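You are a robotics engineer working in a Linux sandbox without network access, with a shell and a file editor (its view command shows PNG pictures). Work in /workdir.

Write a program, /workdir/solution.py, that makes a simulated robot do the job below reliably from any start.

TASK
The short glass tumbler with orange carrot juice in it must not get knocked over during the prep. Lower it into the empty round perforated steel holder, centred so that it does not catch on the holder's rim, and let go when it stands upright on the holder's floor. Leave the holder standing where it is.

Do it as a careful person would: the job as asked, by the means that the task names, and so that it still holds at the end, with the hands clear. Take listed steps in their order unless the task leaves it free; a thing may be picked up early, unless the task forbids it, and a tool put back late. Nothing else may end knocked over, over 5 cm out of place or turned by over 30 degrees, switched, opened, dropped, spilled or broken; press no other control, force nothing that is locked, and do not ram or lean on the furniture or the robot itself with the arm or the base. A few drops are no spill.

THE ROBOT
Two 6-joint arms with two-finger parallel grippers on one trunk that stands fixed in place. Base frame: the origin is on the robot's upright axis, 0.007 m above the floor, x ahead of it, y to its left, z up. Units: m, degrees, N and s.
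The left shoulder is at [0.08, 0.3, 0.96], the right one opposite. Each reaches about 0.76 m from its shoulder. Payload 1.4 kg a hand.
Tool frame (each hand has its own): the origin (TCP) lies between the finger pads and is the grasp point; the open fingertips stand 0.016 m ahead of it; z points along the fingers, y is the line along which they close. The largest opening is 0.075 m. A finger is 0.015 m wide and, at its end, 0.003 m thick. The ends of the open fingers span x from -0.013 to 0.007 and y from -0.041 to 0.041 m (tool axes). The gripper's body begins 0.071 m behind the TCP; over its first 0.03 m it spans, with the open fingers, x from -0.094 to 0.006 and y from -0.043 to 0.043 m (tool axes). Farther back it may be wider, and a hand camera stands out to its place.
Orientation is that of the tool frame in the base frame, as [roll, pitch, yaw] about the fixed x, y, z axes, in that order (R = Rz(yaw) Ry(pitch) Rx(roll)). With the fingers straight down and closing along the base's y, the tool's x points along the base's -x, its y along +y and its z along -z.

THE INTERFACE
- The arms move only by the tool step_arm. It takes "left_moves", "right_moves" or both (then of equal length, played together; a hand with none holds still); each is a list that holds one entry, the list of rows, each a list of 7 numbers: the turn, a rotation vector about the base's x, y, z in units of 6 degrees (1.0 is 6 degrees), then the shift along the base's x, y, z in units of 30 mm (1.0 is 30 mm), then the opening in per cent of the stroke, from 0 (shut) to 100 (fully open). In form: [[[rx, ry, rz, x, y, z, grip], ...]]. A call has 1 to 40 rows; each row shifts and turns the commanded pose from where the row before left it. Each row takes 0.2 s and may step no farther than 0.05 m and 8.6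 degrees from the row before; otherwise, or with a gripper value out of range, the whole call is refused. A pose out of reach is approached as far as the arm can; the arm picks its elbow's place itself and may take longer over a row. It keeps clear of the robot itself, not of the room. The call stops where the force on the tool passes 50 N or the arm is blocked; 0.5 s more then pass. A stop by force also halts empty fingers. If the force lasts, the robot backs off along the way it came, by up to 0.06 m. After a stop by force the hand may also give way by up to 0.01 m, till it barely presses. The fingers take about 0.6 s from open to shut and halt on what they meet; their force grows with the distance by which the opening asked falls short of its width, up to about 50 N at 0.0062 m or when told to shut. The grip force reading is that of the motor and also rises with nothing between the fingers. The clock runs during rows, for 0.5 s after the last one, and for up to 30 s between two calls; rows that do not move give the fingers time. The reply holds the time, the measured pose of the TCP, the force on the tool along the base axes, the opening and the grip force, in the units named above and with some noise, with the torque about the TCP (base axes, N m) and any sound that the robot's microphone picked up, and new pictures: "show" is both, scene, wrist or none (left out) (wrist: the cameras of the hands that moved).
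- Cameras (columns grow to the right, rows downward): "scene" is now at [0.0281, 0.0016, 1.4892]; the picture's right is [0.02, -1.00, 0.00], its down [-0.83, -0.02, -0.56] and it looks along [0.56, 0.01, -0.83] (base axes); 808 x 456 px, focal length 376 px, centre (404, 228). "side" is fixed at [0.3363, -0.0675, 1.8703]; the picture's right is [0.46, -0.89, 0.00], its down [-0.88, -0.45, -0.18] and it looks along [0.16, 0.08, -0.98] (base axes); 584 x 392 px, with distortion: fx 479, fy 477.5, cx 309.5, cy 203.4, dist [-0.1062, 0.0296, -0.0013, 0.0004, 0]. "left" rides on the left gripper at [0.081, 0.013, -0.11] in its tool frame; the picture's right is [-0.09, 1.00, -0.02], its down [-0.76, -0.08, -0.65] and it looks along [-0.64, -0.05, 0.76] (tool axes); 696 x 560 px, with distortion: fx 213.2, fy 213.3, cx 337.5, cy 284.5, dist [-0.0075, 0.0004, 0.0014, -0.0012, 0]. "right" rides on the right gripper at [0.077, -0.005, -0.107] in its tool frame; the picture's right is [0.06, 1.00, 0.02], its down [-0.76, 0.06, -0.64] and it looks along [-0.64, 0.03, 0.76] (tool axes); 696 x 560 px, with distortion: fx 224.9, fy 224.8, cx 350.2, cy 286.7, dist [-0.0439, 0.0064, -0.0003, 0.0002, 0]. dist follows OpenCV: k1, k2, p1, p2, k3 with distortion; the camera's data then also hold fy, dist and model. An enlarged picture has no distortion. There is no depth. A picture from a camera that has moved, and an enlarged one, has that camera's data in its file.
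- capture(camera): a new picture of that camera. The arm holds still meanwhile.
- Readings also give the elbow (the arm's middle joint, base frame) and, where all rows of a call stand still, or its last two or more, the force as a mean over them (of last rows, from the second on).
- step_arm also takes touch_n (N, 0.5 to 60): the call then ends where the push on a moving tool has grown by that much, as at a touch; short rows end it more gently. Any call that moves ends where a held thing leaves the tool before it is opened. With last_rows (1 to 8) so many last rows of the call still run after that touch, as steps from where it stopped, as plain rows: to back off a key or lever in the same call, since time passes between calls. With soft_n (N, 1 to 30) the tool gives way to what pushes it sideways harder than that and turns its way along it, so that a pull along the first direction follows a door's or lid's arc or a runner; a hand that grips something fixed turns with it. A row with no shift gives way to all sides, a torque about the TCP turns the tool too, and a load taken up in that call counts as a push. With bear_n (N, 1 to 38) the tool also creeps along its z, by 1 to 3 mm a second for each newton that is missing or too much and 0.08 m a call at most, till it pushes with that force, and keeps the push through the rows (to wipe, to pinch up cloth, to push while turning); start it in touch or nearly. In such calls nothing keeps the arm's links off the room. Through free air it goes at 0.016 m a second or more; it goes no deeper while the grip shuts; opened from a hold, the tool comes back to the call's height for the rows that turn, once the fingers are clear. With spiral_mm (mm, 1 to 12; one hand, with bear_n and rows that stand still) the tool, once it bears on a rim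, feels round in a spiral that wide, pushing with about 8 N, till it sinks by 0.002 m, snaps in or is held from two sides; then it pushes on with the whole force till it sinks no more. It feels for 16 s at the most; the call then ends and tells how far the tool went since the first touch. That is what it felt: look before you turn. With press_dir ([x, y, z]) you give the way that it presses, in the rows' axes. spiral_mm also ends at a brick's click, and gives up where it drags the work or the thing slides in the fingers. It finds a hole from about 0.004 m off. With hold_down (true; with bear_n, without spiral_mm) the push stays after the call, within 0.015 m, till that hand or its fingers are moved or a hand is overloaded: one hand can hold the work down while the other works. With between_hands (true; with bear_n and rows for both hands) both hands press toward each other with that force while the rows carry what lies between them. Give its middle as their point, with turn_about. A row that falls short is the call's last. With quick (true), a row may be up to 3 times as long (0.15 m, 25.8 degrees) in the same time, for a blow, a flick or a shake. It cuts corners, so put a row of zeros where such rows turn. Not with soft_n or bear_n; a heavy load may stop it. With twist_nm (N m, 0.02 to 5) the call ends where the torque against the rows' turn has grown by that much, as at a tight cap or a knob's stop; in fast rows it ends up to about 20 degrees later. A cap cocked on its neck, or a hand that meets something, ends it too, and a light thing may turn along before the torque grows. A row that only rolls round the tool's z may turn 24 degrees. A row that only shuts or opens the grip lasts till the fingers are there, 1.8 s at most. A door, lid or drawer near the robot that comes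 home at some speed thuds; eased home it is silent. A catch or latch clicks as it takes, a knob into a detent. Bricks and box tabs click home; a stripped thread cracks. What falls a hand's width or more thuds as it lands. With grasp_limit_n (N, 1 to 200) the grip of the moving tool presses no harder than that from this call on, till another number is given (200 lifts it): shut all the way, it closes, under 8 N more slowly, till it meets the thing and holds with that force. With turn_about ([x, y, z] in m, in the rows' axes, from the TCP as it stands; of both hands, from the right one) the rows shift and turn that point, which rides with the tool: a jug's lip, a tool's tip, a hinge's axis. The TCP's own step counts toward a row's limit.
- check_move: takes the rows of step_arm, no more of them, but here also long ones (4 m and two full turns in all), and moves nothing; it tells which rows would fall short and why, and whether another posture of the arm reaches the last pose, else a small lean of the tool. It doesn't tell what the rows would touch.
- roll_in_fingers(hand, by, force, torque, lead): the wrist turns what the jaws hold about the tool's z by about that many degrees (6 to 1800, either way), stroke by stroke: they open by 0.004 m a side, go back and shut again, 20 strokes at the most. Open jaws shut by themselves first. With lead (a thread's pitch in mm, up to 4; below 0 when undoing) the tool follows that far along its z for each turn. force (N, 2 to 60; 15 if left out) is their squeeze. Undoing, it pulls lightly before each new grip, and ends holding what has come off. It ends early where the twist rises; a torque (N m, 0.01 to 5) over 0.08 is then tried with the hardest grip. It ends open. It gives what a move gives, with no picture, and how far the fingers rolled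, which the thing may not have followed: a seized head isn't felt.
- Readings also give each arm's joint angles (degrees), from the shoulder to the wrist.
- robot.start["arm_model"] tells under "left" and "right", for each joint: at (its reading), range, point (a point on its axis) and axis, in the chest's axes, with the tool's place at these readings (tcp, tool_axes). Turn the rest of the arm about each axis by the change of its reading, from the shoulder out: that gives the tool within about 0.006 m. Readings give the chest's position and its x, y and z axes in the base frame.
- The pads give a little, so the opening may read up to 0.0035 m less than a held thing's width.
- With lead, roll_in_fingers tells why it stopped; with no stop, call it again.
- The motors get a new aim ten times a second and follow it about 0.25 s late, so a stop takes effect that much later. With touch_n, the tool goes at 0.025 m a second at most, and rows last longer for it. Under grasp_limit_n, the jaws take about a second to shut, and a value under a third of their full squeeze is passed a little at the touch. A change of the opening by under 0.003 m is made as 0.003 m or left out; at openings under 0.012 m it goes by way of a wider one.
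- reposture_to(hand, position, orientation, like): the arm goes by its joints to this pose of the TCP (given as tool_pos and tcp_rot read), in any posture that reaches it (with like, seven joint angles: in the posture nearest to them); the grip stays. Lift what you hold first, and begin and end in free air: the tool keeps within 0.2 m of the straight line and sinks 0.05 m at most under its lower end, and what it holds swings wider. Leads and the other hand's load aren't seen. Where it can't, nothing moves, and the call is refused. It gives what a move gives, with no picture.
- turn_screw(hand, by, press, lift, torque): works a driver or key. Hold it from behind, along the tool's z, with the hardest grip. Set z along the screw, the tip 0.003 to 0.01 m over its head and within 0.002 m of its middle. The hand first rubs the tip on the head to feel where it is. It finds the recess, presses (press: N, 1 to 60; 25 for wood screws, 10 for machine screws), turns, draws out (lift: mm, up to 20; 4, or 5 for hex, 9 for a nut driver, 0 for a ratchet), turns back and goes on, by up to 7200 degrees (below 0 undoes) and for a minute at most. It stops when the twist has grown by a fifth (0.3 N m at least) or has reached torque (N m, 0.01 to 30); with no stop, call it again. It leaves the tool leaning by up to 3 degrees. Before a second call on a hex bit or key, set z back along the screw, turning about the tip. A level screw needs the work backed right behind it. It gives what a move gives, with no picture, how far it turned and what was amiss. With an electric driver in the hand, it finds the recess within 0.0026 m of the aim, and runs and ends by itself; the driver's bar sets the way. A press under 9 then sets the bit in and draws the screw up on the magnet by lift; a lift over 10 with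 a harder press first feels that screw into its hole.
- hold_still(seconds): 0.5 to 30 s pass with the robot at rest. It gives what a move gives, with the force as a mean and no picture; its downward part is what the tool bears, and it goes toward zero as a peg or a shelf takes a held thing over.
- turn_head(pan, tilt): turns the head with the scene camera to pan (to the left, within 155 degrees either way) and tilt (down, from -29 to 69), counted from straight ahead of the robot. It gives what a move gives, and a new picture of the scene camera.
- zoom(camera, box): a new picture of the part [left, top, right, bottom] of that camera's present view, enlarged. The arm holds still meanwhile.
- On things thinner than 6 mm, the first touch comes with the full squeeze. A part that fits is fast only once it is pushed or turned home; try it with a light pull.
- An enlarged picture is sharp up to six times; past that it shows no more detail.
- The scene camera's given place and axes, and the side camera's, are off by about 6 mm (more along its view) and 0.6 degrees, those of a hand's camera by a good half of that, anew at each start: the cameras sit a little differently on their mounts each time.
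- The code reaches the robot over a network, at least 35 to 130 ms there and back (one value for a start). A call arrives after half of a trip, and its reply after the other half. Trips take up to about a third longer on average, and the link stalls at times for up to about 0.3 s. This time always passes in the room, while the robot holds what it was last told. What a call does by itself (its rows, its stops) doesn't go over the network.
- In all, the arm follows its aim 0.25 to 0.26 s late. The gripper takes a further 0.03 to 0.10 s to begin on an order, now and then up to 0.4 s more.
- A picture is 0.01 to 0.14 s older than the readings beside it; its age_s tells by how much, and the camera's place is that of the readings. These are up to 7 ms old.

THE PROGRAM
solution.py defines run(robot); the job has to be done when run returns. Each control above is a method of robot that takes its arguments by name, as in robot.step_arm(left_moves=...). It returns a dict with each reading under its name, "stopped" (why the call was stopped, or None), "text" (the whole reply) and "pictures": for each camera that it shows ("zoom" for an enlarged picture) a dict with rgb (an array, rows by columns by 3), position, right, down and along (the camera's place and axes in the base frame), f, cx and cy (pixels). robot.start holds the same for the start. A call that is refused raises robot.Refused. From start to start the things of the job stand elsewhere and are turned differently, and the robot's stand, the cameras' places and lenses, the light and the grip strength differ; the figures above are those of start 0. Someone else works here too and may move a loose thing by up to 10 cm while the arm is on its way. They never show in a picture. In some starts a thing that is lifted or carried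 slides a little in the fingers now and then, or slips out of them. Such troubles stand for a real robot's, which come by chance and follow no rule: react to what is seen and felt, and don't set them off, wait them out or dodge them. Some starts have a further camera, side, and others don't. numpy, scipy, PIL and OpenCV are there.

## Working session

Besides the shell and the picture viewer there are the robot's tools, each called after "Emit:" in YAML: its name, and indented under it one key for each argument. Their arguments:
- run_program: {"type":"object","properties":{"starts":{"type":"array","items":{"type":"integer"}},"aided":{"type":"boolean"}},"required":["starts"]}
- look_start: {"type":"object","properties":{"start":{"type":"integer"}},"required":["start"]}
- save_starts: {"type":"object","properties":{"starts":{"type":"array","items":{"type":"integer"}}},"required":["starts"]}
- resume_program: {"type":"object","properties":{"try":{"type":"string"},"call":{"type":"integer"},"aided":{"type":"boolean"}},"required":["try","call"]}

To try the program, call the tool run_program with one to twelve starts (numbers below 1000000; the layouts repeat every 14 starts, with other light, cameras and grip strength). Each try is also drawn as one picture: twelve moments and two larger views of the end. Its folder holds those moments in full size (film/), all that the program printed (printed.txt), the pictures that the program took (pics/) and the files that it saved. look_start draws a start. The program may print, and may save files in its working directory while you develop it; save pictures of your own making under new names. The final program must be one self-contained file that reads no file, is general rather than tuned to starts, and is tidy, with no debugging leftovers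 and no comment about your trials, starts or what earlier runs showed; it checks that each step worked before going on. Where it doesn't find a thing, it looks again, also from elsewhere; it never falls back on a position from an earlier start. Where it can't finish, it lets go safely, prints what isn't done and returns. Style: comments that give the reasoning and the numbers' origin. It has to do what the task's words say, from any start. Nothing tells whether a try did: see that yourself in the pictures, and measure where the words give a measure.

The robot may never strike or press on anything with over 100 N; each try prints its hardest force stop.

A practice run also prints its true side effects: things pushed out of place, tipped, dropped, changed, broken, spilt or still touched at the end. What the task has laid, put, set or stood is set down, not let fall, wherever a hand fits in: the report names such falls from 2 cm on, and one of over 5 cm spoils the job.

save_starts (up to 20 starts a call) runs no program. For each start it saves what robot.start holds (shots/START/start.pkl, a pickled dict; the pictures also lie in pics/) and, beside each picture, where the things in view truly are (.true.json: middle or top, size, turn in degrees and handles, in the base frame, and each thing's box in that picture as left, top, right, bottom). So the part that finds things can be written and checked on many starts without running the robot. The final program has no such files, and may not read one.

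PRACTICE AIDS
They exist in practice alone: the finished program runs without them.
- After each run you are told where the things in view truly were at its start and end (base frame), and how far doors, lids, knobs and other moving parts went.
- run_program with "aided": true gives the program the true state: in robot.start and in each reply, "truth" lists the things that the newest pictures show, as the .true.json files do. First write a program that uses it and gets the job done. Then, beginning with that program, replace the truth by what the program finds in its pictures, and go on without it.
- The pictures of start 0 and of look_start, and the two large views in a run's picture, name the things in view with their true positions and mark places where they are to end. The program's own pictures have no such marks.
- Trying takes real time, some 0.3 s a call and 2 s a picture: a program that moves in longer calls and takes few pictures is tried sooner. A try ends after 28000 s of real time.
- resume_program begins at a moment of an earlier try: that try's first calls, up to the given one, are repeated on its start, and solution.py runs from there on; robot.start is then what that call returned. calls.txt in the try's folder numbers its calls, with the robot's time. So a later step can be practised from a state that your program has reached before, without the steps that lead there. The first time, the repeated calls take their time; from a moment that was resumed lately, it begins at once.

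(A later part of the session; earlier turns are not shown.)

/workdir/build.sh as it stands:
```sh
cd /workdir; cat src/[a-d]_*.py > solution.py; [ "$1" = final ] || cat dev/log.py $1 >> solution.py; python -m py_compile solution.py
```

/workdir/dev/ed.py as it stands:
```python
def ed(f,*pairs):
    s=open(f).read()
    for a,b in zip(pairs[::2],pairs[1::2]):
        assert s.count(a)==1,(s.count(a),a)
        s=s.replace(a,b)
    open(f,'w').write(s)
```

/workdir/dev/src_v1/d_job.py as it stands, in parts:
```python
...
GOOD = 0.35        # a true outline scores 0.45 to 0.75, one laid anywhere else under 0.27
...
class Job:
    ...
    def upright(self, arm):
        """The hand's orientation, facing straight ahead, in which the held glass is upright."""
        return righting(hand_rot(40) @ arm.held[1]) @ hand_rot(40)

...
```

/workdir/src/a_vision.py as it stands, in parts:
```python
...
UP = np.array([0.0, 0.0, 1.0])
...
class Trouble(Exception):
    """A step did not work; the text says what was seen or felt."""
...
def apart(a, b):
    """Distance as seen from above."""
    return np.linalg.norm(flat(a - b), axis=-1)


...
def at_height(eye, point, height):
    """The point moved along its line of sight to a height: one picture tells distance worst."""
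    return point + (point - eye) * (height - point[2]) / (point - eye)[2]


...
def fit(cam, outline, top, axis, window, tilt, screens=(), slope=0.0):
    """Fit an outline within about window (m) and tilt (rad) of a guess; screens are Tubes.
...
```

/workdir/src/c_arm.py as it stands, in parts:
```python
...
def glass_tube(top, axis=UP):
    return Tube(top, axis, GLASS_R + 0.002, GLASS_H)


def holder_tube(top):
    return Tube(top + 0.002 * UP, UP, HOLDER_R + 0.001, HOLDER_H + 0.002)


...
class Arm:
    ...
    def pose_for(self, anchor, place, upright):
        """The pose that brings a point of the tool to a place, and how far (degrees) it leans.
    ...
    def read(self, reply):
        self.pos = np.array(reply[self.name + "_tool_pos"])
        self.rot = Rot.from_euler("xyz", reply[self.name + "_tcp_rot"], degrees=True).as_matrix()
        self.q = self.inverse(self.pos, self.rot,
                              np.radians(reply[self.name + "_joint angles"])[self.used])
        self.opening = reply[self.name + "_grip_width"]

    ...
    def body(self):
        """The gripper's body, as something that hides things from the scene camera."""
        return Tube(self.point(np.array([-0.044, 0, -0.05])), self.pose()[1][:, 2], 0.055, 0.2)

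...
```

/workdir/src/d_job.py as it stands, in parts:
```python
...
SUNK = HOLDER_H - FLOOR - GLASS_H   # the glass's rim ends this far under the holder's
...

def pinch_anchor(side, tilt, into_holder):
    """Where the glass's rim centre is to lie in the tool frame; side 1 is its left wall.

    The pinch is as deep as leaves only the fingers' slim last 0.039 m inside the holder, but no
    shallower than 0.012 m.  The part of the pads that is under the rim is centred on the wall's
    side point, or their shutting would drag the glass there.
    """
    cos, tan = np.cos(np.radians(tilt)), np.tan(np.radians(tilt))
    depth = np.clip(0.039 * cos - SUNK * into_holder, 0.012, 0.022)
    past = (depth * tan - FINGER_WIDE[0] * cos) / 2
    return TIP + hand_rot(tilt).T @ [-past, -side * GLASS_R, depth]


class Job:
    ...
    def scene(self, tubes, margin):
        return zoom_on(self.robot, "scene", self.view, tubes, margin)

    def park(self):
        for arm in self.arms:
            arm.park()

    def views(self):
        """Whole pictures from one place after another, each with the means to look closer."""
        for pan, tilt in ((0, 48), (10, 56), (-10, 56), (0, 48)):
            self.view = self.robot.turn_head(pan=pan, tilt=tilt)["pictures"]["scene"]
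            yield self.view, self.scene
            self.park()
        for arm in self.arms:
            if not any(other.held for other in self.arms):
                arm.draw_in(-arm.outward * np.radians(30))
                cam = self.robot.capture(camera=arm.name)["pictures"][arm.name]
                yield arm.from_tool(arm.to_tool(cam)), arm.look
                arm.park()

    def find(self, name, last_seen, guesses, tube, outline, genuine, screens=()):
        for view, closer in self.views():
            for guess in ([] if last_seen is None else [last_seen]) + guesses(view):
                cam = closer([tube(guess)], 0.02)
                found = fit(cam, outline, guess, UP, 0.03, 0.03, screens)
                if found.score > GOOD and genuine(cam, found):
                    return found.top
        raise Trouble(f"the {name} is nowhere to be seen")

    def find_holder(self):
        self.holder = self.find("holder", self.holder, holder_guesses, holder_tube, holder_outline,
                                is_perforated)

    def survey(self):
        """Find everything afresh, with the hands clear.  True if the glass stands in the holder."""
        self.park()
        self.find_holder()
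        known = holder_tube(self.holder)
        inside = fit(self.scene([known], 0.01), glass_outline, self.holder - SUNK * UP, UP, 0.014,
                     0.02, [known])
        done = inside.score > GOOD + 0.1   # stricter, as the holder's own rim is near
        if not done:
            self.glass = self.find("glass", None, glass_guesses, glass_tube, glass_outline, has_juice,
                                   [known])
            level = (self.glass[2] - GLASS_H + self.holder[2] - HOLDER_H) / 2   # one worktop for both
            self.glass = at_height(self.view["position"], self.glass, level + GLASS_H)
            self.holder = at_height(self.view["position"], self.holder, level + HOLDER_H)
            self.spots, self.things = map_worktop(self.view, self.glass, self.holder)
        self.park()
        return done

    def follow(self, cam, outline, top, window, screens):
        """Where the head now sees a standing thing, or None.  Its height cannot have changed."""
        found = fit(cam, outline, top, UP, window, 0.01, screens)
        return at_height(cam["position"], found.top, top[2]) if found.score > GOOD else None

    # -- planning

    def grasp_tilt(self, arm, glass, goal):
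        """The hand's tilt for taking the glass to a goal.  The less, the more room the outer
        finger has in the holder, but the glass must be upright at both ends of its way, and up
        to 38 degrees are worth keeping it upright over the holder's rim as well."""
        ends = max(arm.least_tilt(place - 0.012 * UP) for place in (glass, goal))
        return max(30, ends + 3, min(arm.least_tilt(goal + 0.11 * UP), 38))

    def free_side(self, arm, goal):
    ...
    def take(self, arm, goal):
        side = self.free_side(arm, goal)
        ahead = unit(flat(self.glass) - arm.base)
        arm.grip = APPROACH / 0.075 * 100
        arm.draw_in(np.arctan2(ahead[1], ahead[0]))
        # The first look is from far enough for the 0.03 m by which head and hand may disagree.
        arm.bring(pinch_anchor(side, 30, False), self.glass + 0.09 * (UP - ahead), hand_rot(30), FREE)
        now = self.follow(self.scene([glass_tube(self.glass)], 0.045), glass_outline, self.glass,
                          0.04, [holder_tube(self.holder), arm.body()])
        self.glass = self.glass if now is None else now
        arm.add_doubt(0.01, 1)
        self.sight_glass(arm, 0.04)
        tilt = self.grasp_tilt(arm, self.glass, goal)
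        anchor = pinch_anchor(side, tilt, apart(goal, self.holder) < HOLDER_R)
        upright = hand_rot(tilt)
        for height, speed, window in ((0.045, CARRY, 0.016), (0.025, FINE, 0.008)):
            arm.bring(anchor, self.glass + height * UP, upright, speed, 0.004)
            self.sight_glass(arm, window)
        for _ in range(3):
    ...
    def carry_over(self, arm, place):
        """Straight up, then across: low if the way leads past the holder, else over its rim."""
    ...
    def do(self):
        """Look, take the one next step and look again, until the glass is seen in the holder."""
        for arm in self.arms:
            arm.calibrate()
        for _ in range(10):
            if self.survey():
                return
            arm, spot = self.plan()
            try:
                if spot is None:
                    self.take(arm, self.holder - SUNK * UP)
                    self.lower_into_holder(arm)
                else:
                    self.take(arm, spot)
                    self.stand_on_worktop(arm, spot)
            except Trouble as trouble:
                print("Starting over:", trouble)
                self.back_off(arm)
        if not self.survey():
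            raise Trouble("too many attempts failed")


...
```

Emit:
resume_program:
  try: "025_start44"
  call: 26
  aided: true

```text
start 44: the program ran to its end; ended at 45 s after 3 calls; force stops 0; side effects: glass tipped; spilled 78 ml or g; glass was dropped, not set down; something was spilt; picture: runs/026_start44/film.png
truly, at the start (base frame, m): tumbler middle [0.625, -0.076, 0.966], turned -39.0 degrees; cutlery holder top [0.467, 0.044, 0.922], turned 142.0 degrees; water bottle middle [0.498, 0.236, 1.007], turned -149.0 degrees; white bottle cap middle [0.498, 0.236, 1.089], turned -149.0 degrees; steel cutlery holder middle [0.467, 0.044, 0.973], turned 142.0 degrees; tea towel middle [0.508, 0.572, 0.923], its own corners [[0.382, 0.414, 0.921], [0.387, 0.415, 0.922], [0.386, 0.422, 0.924], [0.387, 0.427, 0.926]], 26% lying open; deli tub lid middle [0.53, -0.269, 1.012], turned 12.0 degrees; spinach leaf middle [0.592, -0.47, 1.001], turned -117.0 degrees; small deli tub middle [0.53, -0.269, 0.966], turned 12.0 degrees; kale sprig middle [0.599, -0.492, 0.986], turned -82.0 degrees; spinach leaf middle [0.61, -0.417, 0.999], turned -134.0 degrees; carrot chunk middle [0.619, -0.421, 0.986], turned -115.0 degrees; kale sprig middle [0.635, -0.489, 1.011], turned 169.0 degrees; kale sprig middle [0.629, -0.461, 0.964], turned 60.0 degrees; carrot chunk middle [0.648, -0.402, 0.996], turned -110.0 degrees; tongs middle [0.703, 0.168, 0.935], turned -44.0 degrees
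truly, at the end (base frame, m): tumbler middle [0.596, 0.004, 0.957], turned 18.0 degrees; cutlery holder top [0.467, 0.044, 0.922], turned 142.0 degrees; grey spray cap middle [0.779, 0.009, 1.111], turned -43.0 degrees; cooking spray can middle [0.779, 0.009, 1.021], turned -43.0 degrees; steel cutlery holder middle [0.467, 0.044, 0.973], turned 142.0 degrees; apple piece middle [0.69, -0.227, 1.009], turned -67.0 degrees; apple piece middle [0.656, -0.261, 1.008], turned -104.0 degrees; deli tub lid middle [0.53, -0.269, 1.012], turned 12.0 degrees; apple piece middle [0.677, -0.236, 0.961], turned 121.0 degrees; small deli tub middle [0.53, -0.269, 0.966], turned 12.0 degrees; apple piece middle [0.728, -0.265, 1.001], turned -100.0 degrees; apple piece middle [0.68, -0.287, 0.993], turned -143.0 degrees; white bottle cap middle [0.498, 0.236, 1.089], turned -149.0 degrees; sweet potato middle [0.852, -0.161, 0.996], turned -70.0 degrees; tongs middle [0.703, 0.168, 0.935], turned -44.0 degrees; apple piece middle [0.704, -0.31, 0.994], turned -121.0 degrees
start 42.6 z [0.5974, -0.0467, 1.0875] w 0.0043 ff 51.7 ([0.623, -0.078, 1.033], 5) 
c None z None w None ff None ([0.623, -0.078, 1.033], 5) 
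s0 43.5 z [0.5958, -0.0471, 1.092] w 0.0043 ff 52.4 ([0.622, -0.077, 1.038], 6) 
s1 45.0 z [0.5989, -0.0469, 1.1234] w 0.0 ff 36.1 ([0.595, 0.004, 0.957], 87) stopped in row 1 (ri
```

```bash
cd /workdir && python - <<'EOF'
exec(open('dev/ed.py').read())
ed('src/d_job.py',
'''        now = self.follow(self.scene([glass_tube(self.glass)], 0.045), glass_outline, self.glass,
                          0.04, [holder_tube(self.holder), arm.body()])
        self.glass = self.glass if now is None else now
''','''        self.check_unmoved(arm)
''',
'''    # -- planning
''','''    def check_unmoved(self, arm):
        """Someone may move a thing while the arm is on its way.  The arm can hide its old place
        from the head, so only a sight of it at a new place counts."""
        self.view = self.robot.capture(camera="scene")["pictures"]["scene"]
        things = [(HOLDER, self.holder)] + ([] if arm.held else [(GLASS, self.glass)])
        for kind, place in things:
            for guess in [g for g in kind.guesses(self.view) if apart(g, place) < 0.13][:1]:
                screens = [arm.body()] + ([holder_tube(self.holder)] if kind is GLASS else [])
                now = self.follow(self.scene([kind.tube(guess)], 0.02), kind.outline,
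                                  at_height(self.view["position"], guess, place[2]), 0.02, screens)
                if now is not None and apart(now, place) > 0.012:
                    raise Trouble(f"the {kind.name} has been moved")

    # -- planning
''',
'''    def find(self, name, last_seen, guesses, tube, outline, genuine, screens=()):
        for view, closer in self.views():
            for guess in ([] if last_seen is None else [last_seen]) + guesses(view):
                cam = closer([tube(guess)], 0.02)
                found = fit(cam, outline, guess, UP, 0.03, 0.03, screens)
                if found.score > GOOD and genuine(cam, found):
                    return found.top
        raise Trouble(f"the {name} is nowhere to be seen")

    def find_holder(self):
        self.holder = self.find("holder", self.holder, holder_guesses, holder_tube, holder_outline,
                                is_perforated)
''','''    def find(self, kind, last_seen=None, screens=()):
        for view, closer in self.views():
            for guess in ([] if last_seen is None else [last_seen]) + kind.guesses(view):
                cam = closer([kind.tube(guess)], 0.02)
                found = fit(cam, kind.outline, guess, UP, 0.03, 0.03, screens)
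                if found.score > GOOD and kind.genuine(cam, found):
                    return found.top
        raise Trouble(f"the {kind.name} is not seen standing anywhere")
''',
'''        self.park()
        self.find_holder()
''','''        self.park()
        self.holder = self.find(HOLDER, self.holder)
''',
'''            self.glass = self.find("glass", None, glass_guesses, glass_tube, glass_outline, has_juice,
                                   [known])
''','''            self.glass = self.find(GLASS, screens=[known])
''',
'''                self.find_holder()
                self.carry_over(arm, self.holder)
''','''                self.holder = self.find(HOLDER, self.holder)
                if arm.pose_for(arm.held[0], self.holder - SUNK * UP, arm.upright())[2] > 4:
                    raise Trouble("the glass would not be upright where the holder now is")
                self.carry_over(arm, self.holder)
''',
'''                    self.take(arm, spot)
''','''                    self.take(arm, spot)
                    self.check_unmoved(arm)
''',
'''

def pinch_anchor''','''
Kind = namedtuple("Kind", "name guesses tube outline genuine")
GLASS = Kind("glass", glass_guesses, glass_tube, glass_outline, has_juice)
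HOLDER = Kind("holder", holder_guesses, holder_tube, holder_outline, is_perforated)


def pinch_anchor''')
EOF
cat > dev/x_move.py <<'EOF'

# emulates a moved thing by spoiling the belief after the first survey
SC={477:('glass',(0.05,-0.05)),448:('glass',(0.0,-0.025)),542:('holder',(-0.05,0.07)),480:('holder',(0.02,-0.02)),426:('late',(-0.06,-0.06)),550:('late',(0.0,-0.035)),468:('late',(0.07,0.0)),642:('lateglass',(-0.02,-0.01))}
_sv=Job.survey;_tk=Job.take;_sg=Job.sight_glass;_S=[None,0]
def sv(s):
    r=_sv(s)
    if _S[0] is None:
        _S[0]=k,d=SC[int(round(_T['tumbler']['centre'][0]*1e3))];print(_S[0])
        if k in('glass','holder'): setattr(s,k,getattr(s,k)+[*d,0])
    return r
def tk(s,*a):
    _tk(s,*a)
    if _S[0][0]=='late': s.holder=s.holder+[*_S[0][1],0];_S[0]=('x',)
def sg(s,*a):
    _sg(s,*a)
    if _S[0][0]=='lateglass': s.glass=s.glass+[*_S[0][1],0];_S[0]=('x',)
Job.survey,Job.take,Job.sight_glass=sv,tk,sg
EOF
sh build.sh dev/x_move.py
```

```text
(no output)
```

Emit:
run_program:
  starts: [43,45,46,47,50,55,53,49]
  aided: true

```text
start 43: the program ran to its end; ended at 107 s after 79 calls; force stops 0; side effects: none; picture: runs/027_start43/film.png
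truly, at the start (base frame, m): tumbler middle [0.477, -0.093, 0.948], turned -172.0 degrees; cutlery holder top [0.459, 0.089, 0.904], turned 42.0 degrees; measuring jug middle [0.486, -0.366, 0.974], turned 18.0 degrees; steel cutlery holder middle [0.459, 0.089, 0.955], turned 42.0 degrees; tea towel middle [0.502, 0.544, 0.904], its own corners [[0.383, 0.38, 0.903], [0.388, 0.382, 0.904], [0.387, 0.388, 0.906], [0.387, 0.393, 0.908]], 26% lying open; tongs middle [0.657, 0.186, 0.917], turned -86.0 degrees; spinach leaf middle [0.633, -0.493, 0.984], turned -115.0 degrees; kale sprig middle [0.641, -0.515, 0.968], turned -80.0 degrees; spinach leaf middle [0.649, -0.439, 0.981], turned -132.0 degrees; carrot chunk middle [0.658, -0.443, 0.968], turned -112.0 degrees; kale sprig middle [0.677, -0.51, 0.993], turned 172.0 degrees; kale sprig middle [0.67, -0.482, 0.945], turned 63.0 degrees
truly, at the end (base frame, m): tumbler middle [0.469, 0.093, 0.952], turned -158.0 degrees; measuring jug middle [0.486, -0.366, 0.974], turned 18.0 degrees; tea towel middle [0.502, 0.544, 0.904], its own corners [[0.383, 0.38, 0.903], [0.388, 0.382, 0.904], [0.387, 0.388, 0.906], [0.387, 0.393, 0.908]], 26% lying open; spinach leaf middle [0.633, -0.493, 0.984], turned -115.0 degrees; spinach leaf middle [0.649, -0.439, 0.981], turned -132.0 degrees; kale sprig middle [0.641, -0.515, 0.968], turned -80.0 degrees; carrot chunk middle [0.658, -0.443, 0.968], turned -112.0 degrees; steel cutlery holder middle [0.459, 0.089, 0.955], turned 42.0 degrees; kale sprig middle [0.677, -0.51, 0.993], turned 172.0 degrees; carrot chunk middle [0.686, -0.422, 0.978], turned -107.0 degrees; kale sprig middle [0.67, -0.482, 0.945], turned 63.0 degrees; kale sprig middle [0.695, -0.36,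 0.976], turned -79.0 degrees
('glass', (0.05, -0.05))
Starting over: the glass has been moved
Done: the glass stands in the holder.
 | T g-h [10.  4. -3.] tilt 0 g [0.469, 0.093, 0.952] h [0.459, 0.089]

start 45: the program ran to its end; ended at 108 s after 79 calls; force stops 0; side effects: none; picture: runs/027_start45/film.png
truly, at the start (base frame, m): tumbler middle [0.448, -0.003, 0.965], turned 153.0 degrees; cooking spray can middle [0.5, 0.357, 1.018], turned -117.0 degrees; grey spray cap middle [0.5, 0.357, 1.106], turned -117.0 degrees; steel cutlery holder middle [0.513, 0.154, 0.972], turned -116.0 degrees; marker pen middle [0.348, -0.694, 0.928], turned -66.0 degrees; tongs middle [0.691, 0.389, 0.934], turned -75.0 degrees; spinach leaf middle [0.635, -0.293, 1.001], turned -119.0 degrees; kale sprig middle [0.641, -0.316, 0.985], turned -84.0 degrees
truly, at the end (base frame, m): tumbler middle [0.517, 0.145, 0.969], turned 172.0 degrees; grey spray cap middle [0.5, 0.357, 1.106], turned -117.0 degrees; cooking spray can middle [0.5, 0.357, 1.018], turned -117.0 degrees; marker pen middle [0.348, -0.694, 0.928], turned -66.0 degrees; spinach leaf middle [0.635, -0.293, 1.001], turned -119.0 degrees; steel cutlery holder middle [0.513, 0.155, 0.972], turned -117.0 degrees; kale sprig middle [0.641, -0.316, 0.985], turned -84.0 degrees; kale sprig middle [0.678, -0.314, 1.011], turned 167.0 degrees; spinach leaf middle [0.655, -0.241, 0.998], turned -133.0 degrees; tongs middle [0.691, 0.389, 0.934], turned -75.0 degrees; carrot chunk middle [0.663, -0.245, 0.985], turned -116.0 degrees
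('glass', (0.0, -0.025))
Starting over: the glass has been moved
Done: the glass stands in the holder.
 | T g-h [  4. -10.  -3.] tilt 0 g [0.517, 0.145, 0.969] h [0.513, 0.155]

start 46: the program ran to its end; ended at 114 s after 83 calls; force stops 0; side effects: none; picture: runs/027_start46/film.png
truly, at the start (base frame, m): tumbler middle [0.542, -0.007, 0.96], turned 120.0 degrees; cutlery holder top [0.532, 0.165, 0.917], turned 106.0 degrees; steel cutlery holder middle [0.532, 0.165, 0.967], turned 106.0 degrees; tea towel middle [0.503, 0.571, 0.917], its own corners [[0.388, 0.405, 0.915], [0.393, 0.407, 0.917], [0.392, 0.413, 0.918], [0.392, 0.418, 0.92]], 26% lying open; olive oil bottle middle [0.69, 0.338, 1.011], turned 32.0 degrees; green oil cap middle [0.69, 0.338, 1.1], turned 32.0 degrees; spinach leaf middle [0.653, -0.463, 0.995], turned -113.0 degrees; kale sprig middle [0.661, -0.485, 0.98], turned -79.0 degrees; spinach leaf middle [0.669, -0.41, 0.992], turned -126.0 degrees
truly, at the end (base frame, m): tumbler middle [0.535, 0.155, 0.964], turned 138.0 degrees; tea towel middle [0.503, 0.571, 0.917], its own corners [[0.388, 0.405, 0.915], [0.393, 0.407, 0.917], [0.392, 0.413, 0.918], [0.392, 0.418, 0.92]], 26% lying open; spinach leaf middle [0.653, -0.463, 0.995], turned -113.0 degrees; green oil cap middle [0.69, 0.338, 1.1], turned 32.0 degrees; spinach leaf middle [0.669, -0.41, 0.992], turned -126.0 degrees; kale sprig middle [0.661, -0.485, 0.98], turned -79.0 degrees; steel cutlery holder middle [0.532, 0.165, 0.967], turned 106.0 degrees; carrot chunk middle [0.677, -0.413, 0.979], turned -111.0 degrees; kale sprig middle [0.697, -0.48, 1.005], turned 173.0 degrees; olive oil bottle middle [0.69, 0.338, 1.011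], turned 32.0 degrees
truly, parts that move: juicer dial turns from 0 (shut) to 60 (open) degrees: 0 at the start, 0 to 0 on the way, 0 at the end
('holder', (-0.05, 0.07))
Starting over: the holder has been moved
Done: the glass stands in the holder.
 | T g-h [  3. -10.  -3.] tilt 0 g [0.535, 0.155, 0.964] h [0.532, 0.165]

start 47: the program ran to its end; ended at 112 s after 79 calls; force stops 0; side effects: none; picture: runs/027_start47/film.png
truly, at the start (base frame, m): tumbler middle [0.48, -0.061, 0.959], turned -114.0 degrees; cutlery holder top [0.499, 0.232, 0.916], turned -41.0 degrees; tea towel middle [0.471, 0.618, 0.916], its own corners [[0.367, 0.445, 0.914], [0.371, 0.447, 0.916], [0.37, 0.453, 0.917], [0.37, 0.458, 0.92]], 26% lying open; steel cutlery holder middle [0.499, 0.232, 0.966], turned -41.0 degrees; second prep counter cupboard door middle [0.415, -0.29, 0.519], turned to 0.0 degrees (shut 0.0, open 94.0); spinach leaf middle [0.688, -0.403, 0.995], turned -110.0 degrees; spinach leaf middle [0.701, -0.349, 0.992], turned -122.0 degrees; carrot chunk middle [0.71, -0.352, 0.978], turned -107.0 degrees; kale sprig middle [0.699, -0.425, 0.979], turned -75.0 degrees; kale sprig middle [0.725, -0.39, 0.957], turned 68.0 degrees; kale sprig middle [0.734, -0.267, 0.987], turned -70.0 degrees; carrot chunk middle [0.736, -0.329, 0.989], turned -102.0 degrees; carrot chunk middle [0.747, -0.347, 0.929], turned -31.0 degrees; kale sprig middle [0.744, -0.294, 0.966], turned -142.0 degrees; apple piece middle [0.752, -0.292, 0.933], turned -166.0 degrees; apple piece middle [0.726, -0.189, 1.002], turned -96.0 degrees
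truly, at the end (base frame, m): tumbler middle [0.508, 0.238, 0.963], turned -81.0 degrees; cutlery holder top [0.5, 0.232, 0.916], turned -40.0 degrees; tea towel middle [0.471, 0.618, 0.916], its own corners [[0.367, 0.445, 0.914], [0.371, 0.447, 0.916], [0.37, 0.453, 0.917], [0.37, 0.458, 0.92]], 26% lying open; steel cutlery holder middle [0.5, 0.232, 0.966], turned -40.0 degrees; spinach leaf middle [0.688, -0.403, 0.995], turned -110.0 degrees; kale sprig middle [0.699, -0.425, 0.979], turned -75.0 degrees; spinach leaf middle [0.701, -0.349, 0.992], turned -122.0 degrees
truly, parts that move: second prep counter cupboard door turns from 0 (shut) to 94 (open) degrees: 0 at the start, 0 to 0 on the way, 0 at the end; juicer dial turns from 0 (shut) to 60 (open) degrees: 0 at the start, 0 to 0 on the way, 0 at the end
('holder', (0.02, -0.02))
Starting over: the holder has been moved
Done: the glass stands in the holder.
 | T g-h [ 8.  6. -3.] tilt 0 g [0.508, 0.238, 0.963] h [0.5, 0.232]

start 50: the program ran to its end; ended at 129 s after 86 calls; force stops 0; side effects: none; picture: runs/027_start50/film.png
truly, at the start (base frame, m): tumbler middle [0.426, -0.08, 0.956], turned 131.0 degrees; cutlery holder top [0.545, 0.22, 0.913], turned 9.0 degrees; salt lid middle [0.465, 0.378, 1.045], turned -88.0 degrees; salt canister middle [0.465, 0.378, 0.977], turned -88.0 degrees; tea towel middle [0.458, 0.649, 0.913], its own corners [[0.354, 0.475, 0.911], [0.359, 0.477, 0.913], [0.357, 0.484, 0.914], [0.357, 0.489, 0.916]], 26% lying open; second prep counter cupboard door middle [0.402, -0.259, 0.515], turned to 0.0 degrees (shut 0.0, open 94.0); steel cutlery holder middle [0.545, 0.22, 0.963], turned 9.0 degrees; spinach leaf middle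 [0.688, -0.319, 0.988], turned -121.0 degrees; spinach leaf middle [0.676, -0.373, 0.992], turned -110.0 degrees; carrot chunk middle [0.697, -0.321, 0.975], turned -107.0 degrees; kale sprig middle [0.686, -0.395, 0.976], turned -75.0 degrees; kale sprig middle [0.721, -0.237, 0.984], turned -70.0 degrees; apple piece middle [0.713, -0.159, 0.999], turned -96.0 degrees; kale sprig middle [0.712, -0.36, 0.954], turned 67.0 degrees; carrot chunk middle [0.723, -0.299, 0.986], turned -102.0 degrees; kale sprig middle [0.731, -0.264, 0.963], turned -143.0 degrees
truly, at the end (base frame, m): tumbler middle [0.554, 0.226, 0.96], turned 165.0 degrees; salt lid middle [0.465, 0.378, 1.045], turned -88.0 degrees; salt canister middle [0.465, 0.378, 0.977], turned -88.0 degrees; tea towel middle [0.458, 0.649, 0.913], its own corners [[0.354, 0.475, 0.911], [0.359, 0.477, 0.913], [0.357, 0.484, 0.914], [0.357, 0.489, 0.916]], 26% lying open; steel cutlery holder middle [0.545, 0.22, 0.963], turned 9.0 degrees; spinach leaf middle [0.676, -0.373, 0.992], turned -110.0 degrees; kale sprig middle [0.686, -0.395, 0.976], turned -75.0 degrees; tongs middle [0.639, 0.271, 0.925], turned -74.0 degrees
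truly, parts that move: second prep counter cupboard door turns from 0 (shut) to 94 (open) degrees: 0 at the start, 0 to 0 on the way, 0 at the end; juicer dial turns from 0 (shut) to 60 (open) degrees: 0 at the start, 0 to 0 on the way, 0 at the end
('late', (-0.06, -0.06))
Done: the glass stands in the holder.
 | T g-h [ 9.  6. -3.] tilt 0 g [0.554, 0.226, 0.96] h [0.545, 0.22]

start 55: the program ran to its end; ended at 99 s after 69 calls; force stops 0; side effects: none; picture: runs/027_start55/film.png
truly, at the start (base frame, m): tumbler middle [0.55, 0.018, 0.954], turned -40.0 degrees; cutlery holder top [0.507, 0.308, 0.91], turned -71.0 degrees; steel cutlery holder middle [0.507, 0.308, 0.961], turned -71.0 degrees; tea towel middle [0.459, 0.687, 0.91], its own corners [[0.36, 0.511, 0.909], [0.365, 0.513, 0.91], [0.363, 0.52, 0.912], [0.363, 0.525, 0.914]], 26% lying open; second prep counter cupboard door middle [0.428, -0.222, 0.513], turned to 0.0 degrees (shut 0.0, open 94.0); spinach leaf middle [0.705, -0.328, 0.989], turned -108.0 degrees; kale sprig middle [0.716, -0.349, 0.974], turned -73.0 degrees; spinach leaf middle [0.716, -0.273, 0.986], turned -121.0 degrees; carrot chunk middle [0.724, -0.276, 0.973], turned -106.0 degrees; kale sprig middle [0.741, -0.314, 0.951], turned 69.0 degrees
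truly, at the end (base frame, m): tumbler middle [0.512, 0.301, 0.958], turned -7.0 degrees; cutlery holder top [0.506, 0.31, 0.91], turned -71.0 degrees; steel cutlery holder middle [0.506, 0.31, 0.961], turned -71.0 degrees; tea towel middle [0.459, 0.687, 0.91], its own corners [[0.36, 0.511, 0.909], [0.365, 0.513, 0.91], [0.363, 0.52, 0.912], [0.363, 0.525, 0.914]], 26% lying open
truly, parts that move: second prep counter cupboard door turns from 0 (shut) to 94 (open) degrees: 0 at the start, 0 to 0 on the way, 0 at the end; juicer dial turns from 0 (shut) to 60 (open) degrees: 0 at the start, 0 to 0 on the way, 0 at the end; top left prep counter drawer slides from 0 (shut) to 825 (open) mm: 0 at the start, 0 to 0 on the way, 0 at the end
('late', (0.0, -0.035))
Done: the glass stands in the holder.
 | T g-h [ 6. -9. -3.] tilt 0 g [0.512, 0.301, 0.958] h [0.506, 0.31]

start 53: the program ran to its end; ended at 92 s after 76 calls; force stops 0; side effects: glass tipped; spilled 70 ml or g; spilled 9 ml, which were soaked up; glass was dropped, not set down; something was spilt; picture: runs/027_start53/film.png
truly, at the start (base frame, m): tumbler middle [0.468, -0.1, 0.958], turned 36.0 degrees; cutlery holder top [0.452, 0.144, 0.915], turned 143.0 degrees; deli tub lid middle [0.45, 0.341, 1.004], turned 125.0 degrees; small deli tub middle [0.45, 0.341, 0.959], turned 125.0 degrees; tea towel middle [0.461, 0.607, 0.915], its own corners [[0.364, 0.43, 0.913], [0.369, 0.432, 0.915], [0.367, 0.438, 0.916], [0.367, 0.443, 0.919]], 26% lying open; cotton candy middle [0.568, -0.266, 1.004], turned -145.0 degrees; second prep counter cupboard door middle [0.444, -0.302, 0.518], turned to 0.0 degrees (shut 0.0, open 94.0); steel cutlery holder middle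 [0.452, 0.144, 0.965], turned 143.0 degrees; pulp cup middle [0.66, -0.092, 0.966], turned -113.0 degrees; spinach leaf middle [0.732, -0.349, 0.992], turned -125.0 degrees; spinach leaf middle [0.723, -0.404, 0.994], turned -107.0 degrees; carrot chunk middle [0.741, -0.351, 0.979], turned -105.0 degrees
truly, at the end (base frame, m): tumbler middle [0.564, 0.079, 0.95], turned 9.0 degrees; cutlery holder top [0.452, 0.144, 0.915], turned 143.0 degrees; deli tub lid middle [0.45, 0.341, 1.004], turned 125.0 degrees; small deli tub middle [0.45, 0.341, 0.959], turned 125.0 degrees; tea towel middle [0.461, 0.607, 0.915], its own corners [[0.364, 0.43, 0.913], [0.369, 0.432, 0.915], [0.367, 0.438, 0.916], [0.367, 0.443, 0.919]], 26% lying open; cotton candy middle [0.568, -0.266, 1.004], turned -145.0 degrees; steel cutlery holder middle [0.452, 0.144, 0.965], turned 143.0 degrees
truly, parts that move: second prep counter cupboard door turns from 0 (shut) to 94 (open) degrees: 0 at the start, 0 to 0 on the way, 0 at the end
('late', (0.07, 0.0))
Starting over: stopped in row 13 (left hand): the held thing left the tool; the commanded pose is now the measured one
Not done: the glass is not in the holder, because the glass is not seen standing anywhere
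 | T g-h [112. -65. -15.] tilt 87 g [0.564, 0.079, 0.95] h [0.452, 0.144]

start 49: the program ran to its end; ended at 96 s after 72 calls; force stops 0; side effects: none; picture: runs/027_start49/film.png
truly, at the start (base frame, m): tumbler middle [0.642, -0.15, 0.951], turned 14.0 degrees; cutlery holder top [0.496, -0.08, 0.908], turned -138.0 degrees; steel cutlery holder middle [0.496, -0.08, 0.958], turned -138.0 degrees; tea towel middle [0.573, 0.52, 0.908], its own corners [[0.446, 0.363, 0.906], [0.451, 0.364, 0.908], [0.45, 0.371, 0.909], [0.451, 0.376, 0.911]], 26% lying open; second prep counter cupboard door middle [0.39, -0.371, 0.511], turned to 0.0 degrees (shut 0.0, open 94.0); apple piece middle [0.712, -0.315, 0.994], turned -104.0 degrees; spinach leaf middle [0.665, -0.47, 0.985], turned -135.0 degrees; apple piece middle [0.733, -0.29, 0.947], turned 121.0 degrees; kale sprig middle [0.71, -0.393, 0.979], turned -78.0 degrees; carrot chunk middle [0.673, -0.474, 0.971], turned -116.0 degrees
truly, at the end (base frame, m): tumbler middle [0.496, -0.073, 0.955], turned 25.0 degrees; tea towel middle [0.573, 0.52, 0.908], its own corners [[0.446, 0.363, 0.906], [0.451, 0.364, 0.908], [0.45, 0.371, 0.909], [0.451, 0.376, 0.911]], 26% lying open; spinach leaf middle [0.645, -0.522, 0.987], turned -119.0 degrees; spinach leaf middle [0.665, -0.47, 0.985], turned -135.0 degrees; kale sprig middle [0.653, -0.545, 0.971], turned -83.0 degrees; carrot chunk middle [0.673, -0.474, 0.971], turned -116.0 degrees; kale sprig middle [0.688, -0.543, 0.997], turned 169.0 degrees; carrot chunk middle [0.703, -0.455, 0.982], turned -110.0 degrees
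truly, parts that move: second prep counter cupboard door turns from 0 (shut) to 94 (open) degrees: 0 at the start, 0 to 0 on the way, 0 at the end
('lateglass', (-0.02, -0.01))
Done: the glass stands in the holder.
 | T g-h [ 0.  8. -3.] tilt 0 g [0.496, -0.073, 0.955] h [0.496, -0.081]
```

```bash
cd /workdir && cat build.sh && wc -l src/*.py && cat src/a_vision.py
```

```text
cd /workdir; cat src/[a-d]_*.py > solution.py; [ "$1" = final ] || cat dev/log.py $1 >> solution.py; python -m py_compile solution.py
  252 src/a_vision.py
  104 src/b_search.py
  310 src/c_arm.py
  372 src/d_job.py
 1038 total
"""Lower the tumbler of carrot juice into the perforated steel holder.

The tumbler (0.08 m) is wider than the hand opens (0.075 m) and ends up below the holder's rim,
so it is pinched by its wall, one finger inside, just under its own rim.  The arm's readings are
off by millimetres and degrees, so every fine move is steered by outlines fitted to the pictures.
"""
from collections import namedtuple
from contextlib import suppress

import cv2
import numpy as np
from scipy import ndimage as ndi
from scipy.spatial.transform import Rotation as Rot

UP = np.array([0.0, 0.0, 1.0])

# Measures of the two things (m).  A thing's place is always the centre of its rim.
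GLASS_R = 0.0385     # to the middle of the wall at the rim
GLASS_H = 0.091      # from the underside to the middle of the rounded rim
HOLDER_R = 0.0544    # to the middle of the rim
HOLDER_H = 0.105
FLOOR = 0.003        # thickness of the holder's floor
WORKTOP = 0.91       # usual worktop height: the search begins there, the fits tell the real one


class Trouble(Exception):
    """A step did not work; the text says what was seen or felt."""


# ---------------------------------------------------------------- geometry

def unit(v):
    return v / np.linalg.norm(v, axis=-1, keepdims=True)


def flat(v):
    return v * [1.0, 1.0, 0.0]


def apart(a, b):
    """Distance as seen from above."""
    return np.linalg.norm(flat(a - b), axis=-1)


def turn(rotvec):
    return Rot.from_rotvec(rotvec).as_matrix()


def righting(axis):
    """The least rotation that stands this axis upright."""
    return Rot.align_vectors([UP], [axis])[0].as_matrix()


def at_height(eye, point, height):
    """The point moved along its line of sight to a height: one picture tells distance worst."""
    return point + (point - eye) * (height - point[2]) / (point - eye)[2]


def project(cam, points):
    """Pixels of points; of the lens distortion only the radial part is large enough to matter."""
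    v = points - cam["position"]
    depth = np.maximum(v @ cam["along"], 1e-3)
    x, y = v @ cam["right"] / depth, v @ cam["down"] / depth
    k1, k2 = cam.get("dist", (0, 0))[:2]
    r2 = np.minimum(x * x + y * y, 4)
    scale = cam["f"] * (1 + k1 * r2 + k2 * r2 * r2)
    return np.stack([scale * x + cam["cx"] - 0.5, scale * y + cam["cy"] - 0.5], -1)


def sample(cam, points):
    """The picture's colours at a 2-D array of points, and which of them lie in the picture."""
    uv = project(cam, points).astype(np.float32)
    colours = cv2.remap(cam["rgb"].astype(np.float32), uv, None, cv2.INTER_LINEAR,
                        borderMode=cv2.BORDER_REPLICATE)
    return colours, ((uv > 1) & (uv < np.array(cam["rgb"].shape[1::-1]) - 2)).all(-1)


Tube = namedtuple("Tube", "top axis radius length")


def behind(eye, points, tube):
    """Which points are hidden from the eye by the wall of this tube."""
    start, ray = eye - tube.top, points - eye
    s = start - (start @ tube.axis) * tube.axis
    r = ray - np.outer(ray @ tube.axis, tube.axis)
    a, b = (r * r).sum(1), r @ s
    disc = b * b - a * (s @ s - tube.radius ** 2)
    k = (-b + np.sqrt(np.maximum(disc, 0)) * [[-1], [1]]) / a
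    depth = -(start @ tube.axis + k * (ray @ tube.axis))
    return (disc > 0) & ((k > 0) & (k < 1) & (depth > 0) & (depth < tube.length)).any(0)


# ---------------------------------------------------------------- outlines
# An outline is a list of (points, outward normals, kind of edge), about one point a millimetre.

def facing(eye, top, axis):
    """Two directions across the axis: toward the eye, and sideways."""
    near = unit(eye - top - axis * ((eye - top) @ axis))
    return near, np.cross(axis, near)


def arc(eye, top, axis, radius, depth, half_angle, count):
    near, side = facing(eye, top, axis)
    angle = np.radians(half_angle) * ((np.arange(count)[:, None] + 0.5) * 2 / count - 1)
    out = near * np.cos(angle) + side * np.sin(angle)
    points = top - axis * depth + radius * out
    return points, unit(np.cross(points - eye, np.cross(axis, out)))


def flanks(eye, top, axis, radii, depths, count):
    """The left and right silhouette of a cone between two depths under the rim."""
    near, side = facing(eye, top, axis)
    radius = np.tile(np.linspace(*radii, count), 2)[:, None]
    depth = np.tile(np.linspace(*depths, count), 2)[:, None]
    cos = np.minimum(radius / ((eye - top) @ near), 0.99)
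    out = near * cos + side * np.sqrt(1 - cos ** 2) * np.repeat([1, -1], count)[:, None]
    return top - axis * depth + radius * out, out


def glass_outline(eye, top, axis, up=None):
    """The dark rim, the tapering wall, the juice's level surface, its floor and the underside."""
    level, up = top - 0.0553 * axis, axis if up is None else up
    return [(*arc(eye, top, axis, GLASS_R, 0, 180, 240), "glass rim"),
            (*flanks(eye, top, axis, (0.0391, 0.0346), (0.005, 0.083), 64), "plain"),
            (*arc(eye, level, up, 0.0360, 0, 55, 68), "crisp"),
            (*arc(eye, level, up, -0.0355, 0.001, 55, 68), "plain"),
            (*arc(eye, top, axis, 0.0352, 0.0779, 65, 80), "crisp"),
            (*arc(eye, top, axis, 0.0342, 0.0897, 70, 80), "plain")]


def holder_outline(eye, top, axis):
    return [(*arc(eye, top, axis, HOLDER_R, 0, 180, 320), "steel rim"),
            (*flanks(eye, top, axis, (0.055, 0.055), (0.005, 0.1), 64), "plain")]


# A finger as the hand camera sees it: thickness and width by the distance from its tip (m).
TIP = np.array([0.006, 0.0, 0.016])   # tool frame: the tips' corner on the camera's side
FINGER_ALONG = (0.0, 0.012, 0.024, 0.030, 0.060)
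FINGER_THICK = (0.0025, 0.0047, 0.0067, 0.0083, 0.0211)
FINGER_WIDE = (0.009, 0.0207, 0.029, 0.0323, 0.0527)


def finger_outline(eye, tcp, rot, opening):
    """Of each open finger, the near edge of its back and the far edge of its gripping face."""
    s = np.linspace(0.001, FINGER_ALONG[-1], 60)
    thick, wide = np.interp(s, FINGER_ALONG, FINGER_THICK), np.interp(s, FINGER_ALONG, FINGER_WIDE)
    parts = []
    for sign in (1, -1):
        for x, y in ((0 * s, thick), (-wide, 0 * s)):
            points = tcp + (TIP + np.c_[x, sign * (opening / 2 + y), -s]) @ rot.T
            normals = unit(np.cross(points - eye, np.gradient(points, axis=0)))
            parts.append((points, normals, "plain"))
    return parts


# ---------------------------------------------------------------- fitting

PITCH = 0.0002   # spacing of the samples across an edge (m)
PAD = 12         # samples beyond the window that the filters need
RUN = 4          # points averaged along an edge, against grain and the worktop's speckle
GOOD = 0.45      # a true outline scores from 0.55 up, one laid on clutter about 0.25

Fit = namedtuple("Fit", "score seen points normals top axis up", defaults=[UP])


def edge_strength(colours, kind):
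    """How well (0 to 1.5) each place on strips across an outline looks like this kind of edge."""
    def runs(values):
        return values.reshape(-1, RUN, *values.shape[1:]).mean(1)

    # Logarithms make brightness and colour cast drop out of differences.
    log = ndi.gaussian_filter1d(np.log(colours + 12), 1.5, axis=1)
    tone = log @ np.float32([[1 / 3, 2, 1.2], [1 / 3, -2, 0], [1 / 3, 0, -1.2]])
    # A true edge changes across the outline but not along it; speckle and clutter do both.
    across = np.linalg.norm(np.gradient(runs(tone), axis=1), axis=2)
    along = np.linalg.norm(np.diff(tone.reshape(-1, RUN, *tone.shape[1:]), axis=1), axis=3).mean(1)
    edge = across ** 2 / (across ** 2 + (0.5 * along + 0.02) ** 2)
    if kind == "plain":
        return edge
    if kind == "crisp":   # the juice's edges are so strong that only their peak may count
        return 1.5 * edge * across / (ndi.maximum_filter1d(across, 25, axis=1) + 1e-6)
    # A rim is two edges 2 mm apart, with a darker (glass) or greyer (steel) band between them.
    band = runs(log[..., 0] if kind == "glass rim" else 2 * tone[..., 1])
    band = ndi.gaussian_filter1d(band, 2.5, axis=1)
    dip = np.maximum(np.minimum(np.roll(band, 10, 1), np.roll(band, -10, 1)) - band + 0.03, 0)
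    return 0.75 * (np.sqrt(np.roll(edge, 5, 1) * np.roll(edge, -5, 1)) + dip / (dip + 0.15))


def best_shift(strength, shifts, so_far):
    """The pose changes, in units of their spread, that put an outline on the strongest edges.

    shifts tells by how many samples each change moves each strip.  There are false edges all
    about, so this is a random search that narrows on blurred strips, not a descent.  Changes that
    hardly move the outline, as along the line of sight, are tried widely to the end.
    """
    rng = np.random.default_rng(0)
    half = strength.shape[1] // 2
    gains, directions = np.linalg.eigh(shifts.T @ shifts / len(shifts))
    best, reach = np.zeros((1, len(gains))), 0.25 * half
    for level in range(7):
        count = 2000 if level else 6000
        steps = rng.normal(size=(count, len(gains))) / np.sqrt(1 + level / 2 + gains / reach ** 2)
        tries = np.vstack([best, best[rng.integers(len(best), size=count)] + steps @ directions.T])
        blur = 0.05 * half * 0.6 ** level
        soft = ndi.maximum_filter1d(strength, 1 + 2 * int(blur), axis=1)
        soft = ndi.gaussian_filter1d(soft, max(0.7, blur), axis=1)
        soft[:, [0, -1]] = strength.mean()   # outside the window: what any place scores
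        index = np.clip(np.rint(tries @ shifts.T).astype(int) + half, 0, 2 * half)
        score = soft[np.arange(len(soft)), index].mean(1) - 0.002 * ((tries + so_far) ** 2).sum(1)
        best = tries[np.argsort(-score)[:max(5, 80 >> level)]]
        reach = 0.08 * half * 0.6 ** level
    return best.mean(0), score.max()


def fit(cam, outline, top, axis, window, tilt, screens=(), slope=0.0):
    """Fit an outline within about window (m) and tilt (rad) of a guess; screens are Tubes.

    A held glass need not be upright, so its juice gets a vertical of its own, within slope (rad).
    """
    eye = cam["position"]
    across = np.array(facing(eye, top, axis))
    spread = 0.6 * np.array([window] * 3 + [tilt] * 2 + [slope] * (2 if slope else 0))

    def posed(change):
        spins = (change * spread)[3:].reshape(-1, 2) @ across
        return top + (change * spread)[:3], *(turn(spin) @ v for spin, v in zip(spins, (axis, UP)))

    def runs(parts, column=0):
        return np.vstack([part[column] for part in parts]).reshape(-1, RUN, 3).mean(1)

    change = np.zeros(len(spread))
    while True:
        half = int(window / PITCH)
        offsets = np.arange(-half - PAD, half + PAD + 1)[:, None] * PITCH
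        parts = outline(eye, *posed(change))
        strength, shown = [], []
        for points, normals, kind in parts:
            colours, inside = sample(cam, points[:, None] + normals[:, None] * offsets)
            strength.append(edge_strength(colours, kind)[:, PAD:-PAD])
            shown.append(inside[:, half + PAD].reshape(-1, RUN).all(1))
        points, normals, shown = runs(parts), runs(parts, 1), np.concatenate(shown)
        for tube in screens:
            shown &= ~behind(eye, points, tube)
        if shown.mean() < 0.15:
            return Fit(0.0, shown.mean(), points, normals, top, axis)
        moved = [runs(outline(eye, *posed(change + step))) for step in 0.01 * np.eye(len(change))]
        shifts = ((moved - points) * normals).sum(2).T / 0.01 / PITCH
        step, score = best_shift(np.vstack(strength)[shown], shifts[shown], change)
        change += step
        if window < 0.002:
            return Fit(score, shown.mean(), points[shown], normals[shown], *posed(change))
        window = max(0.45 * window, 0.0015)
```

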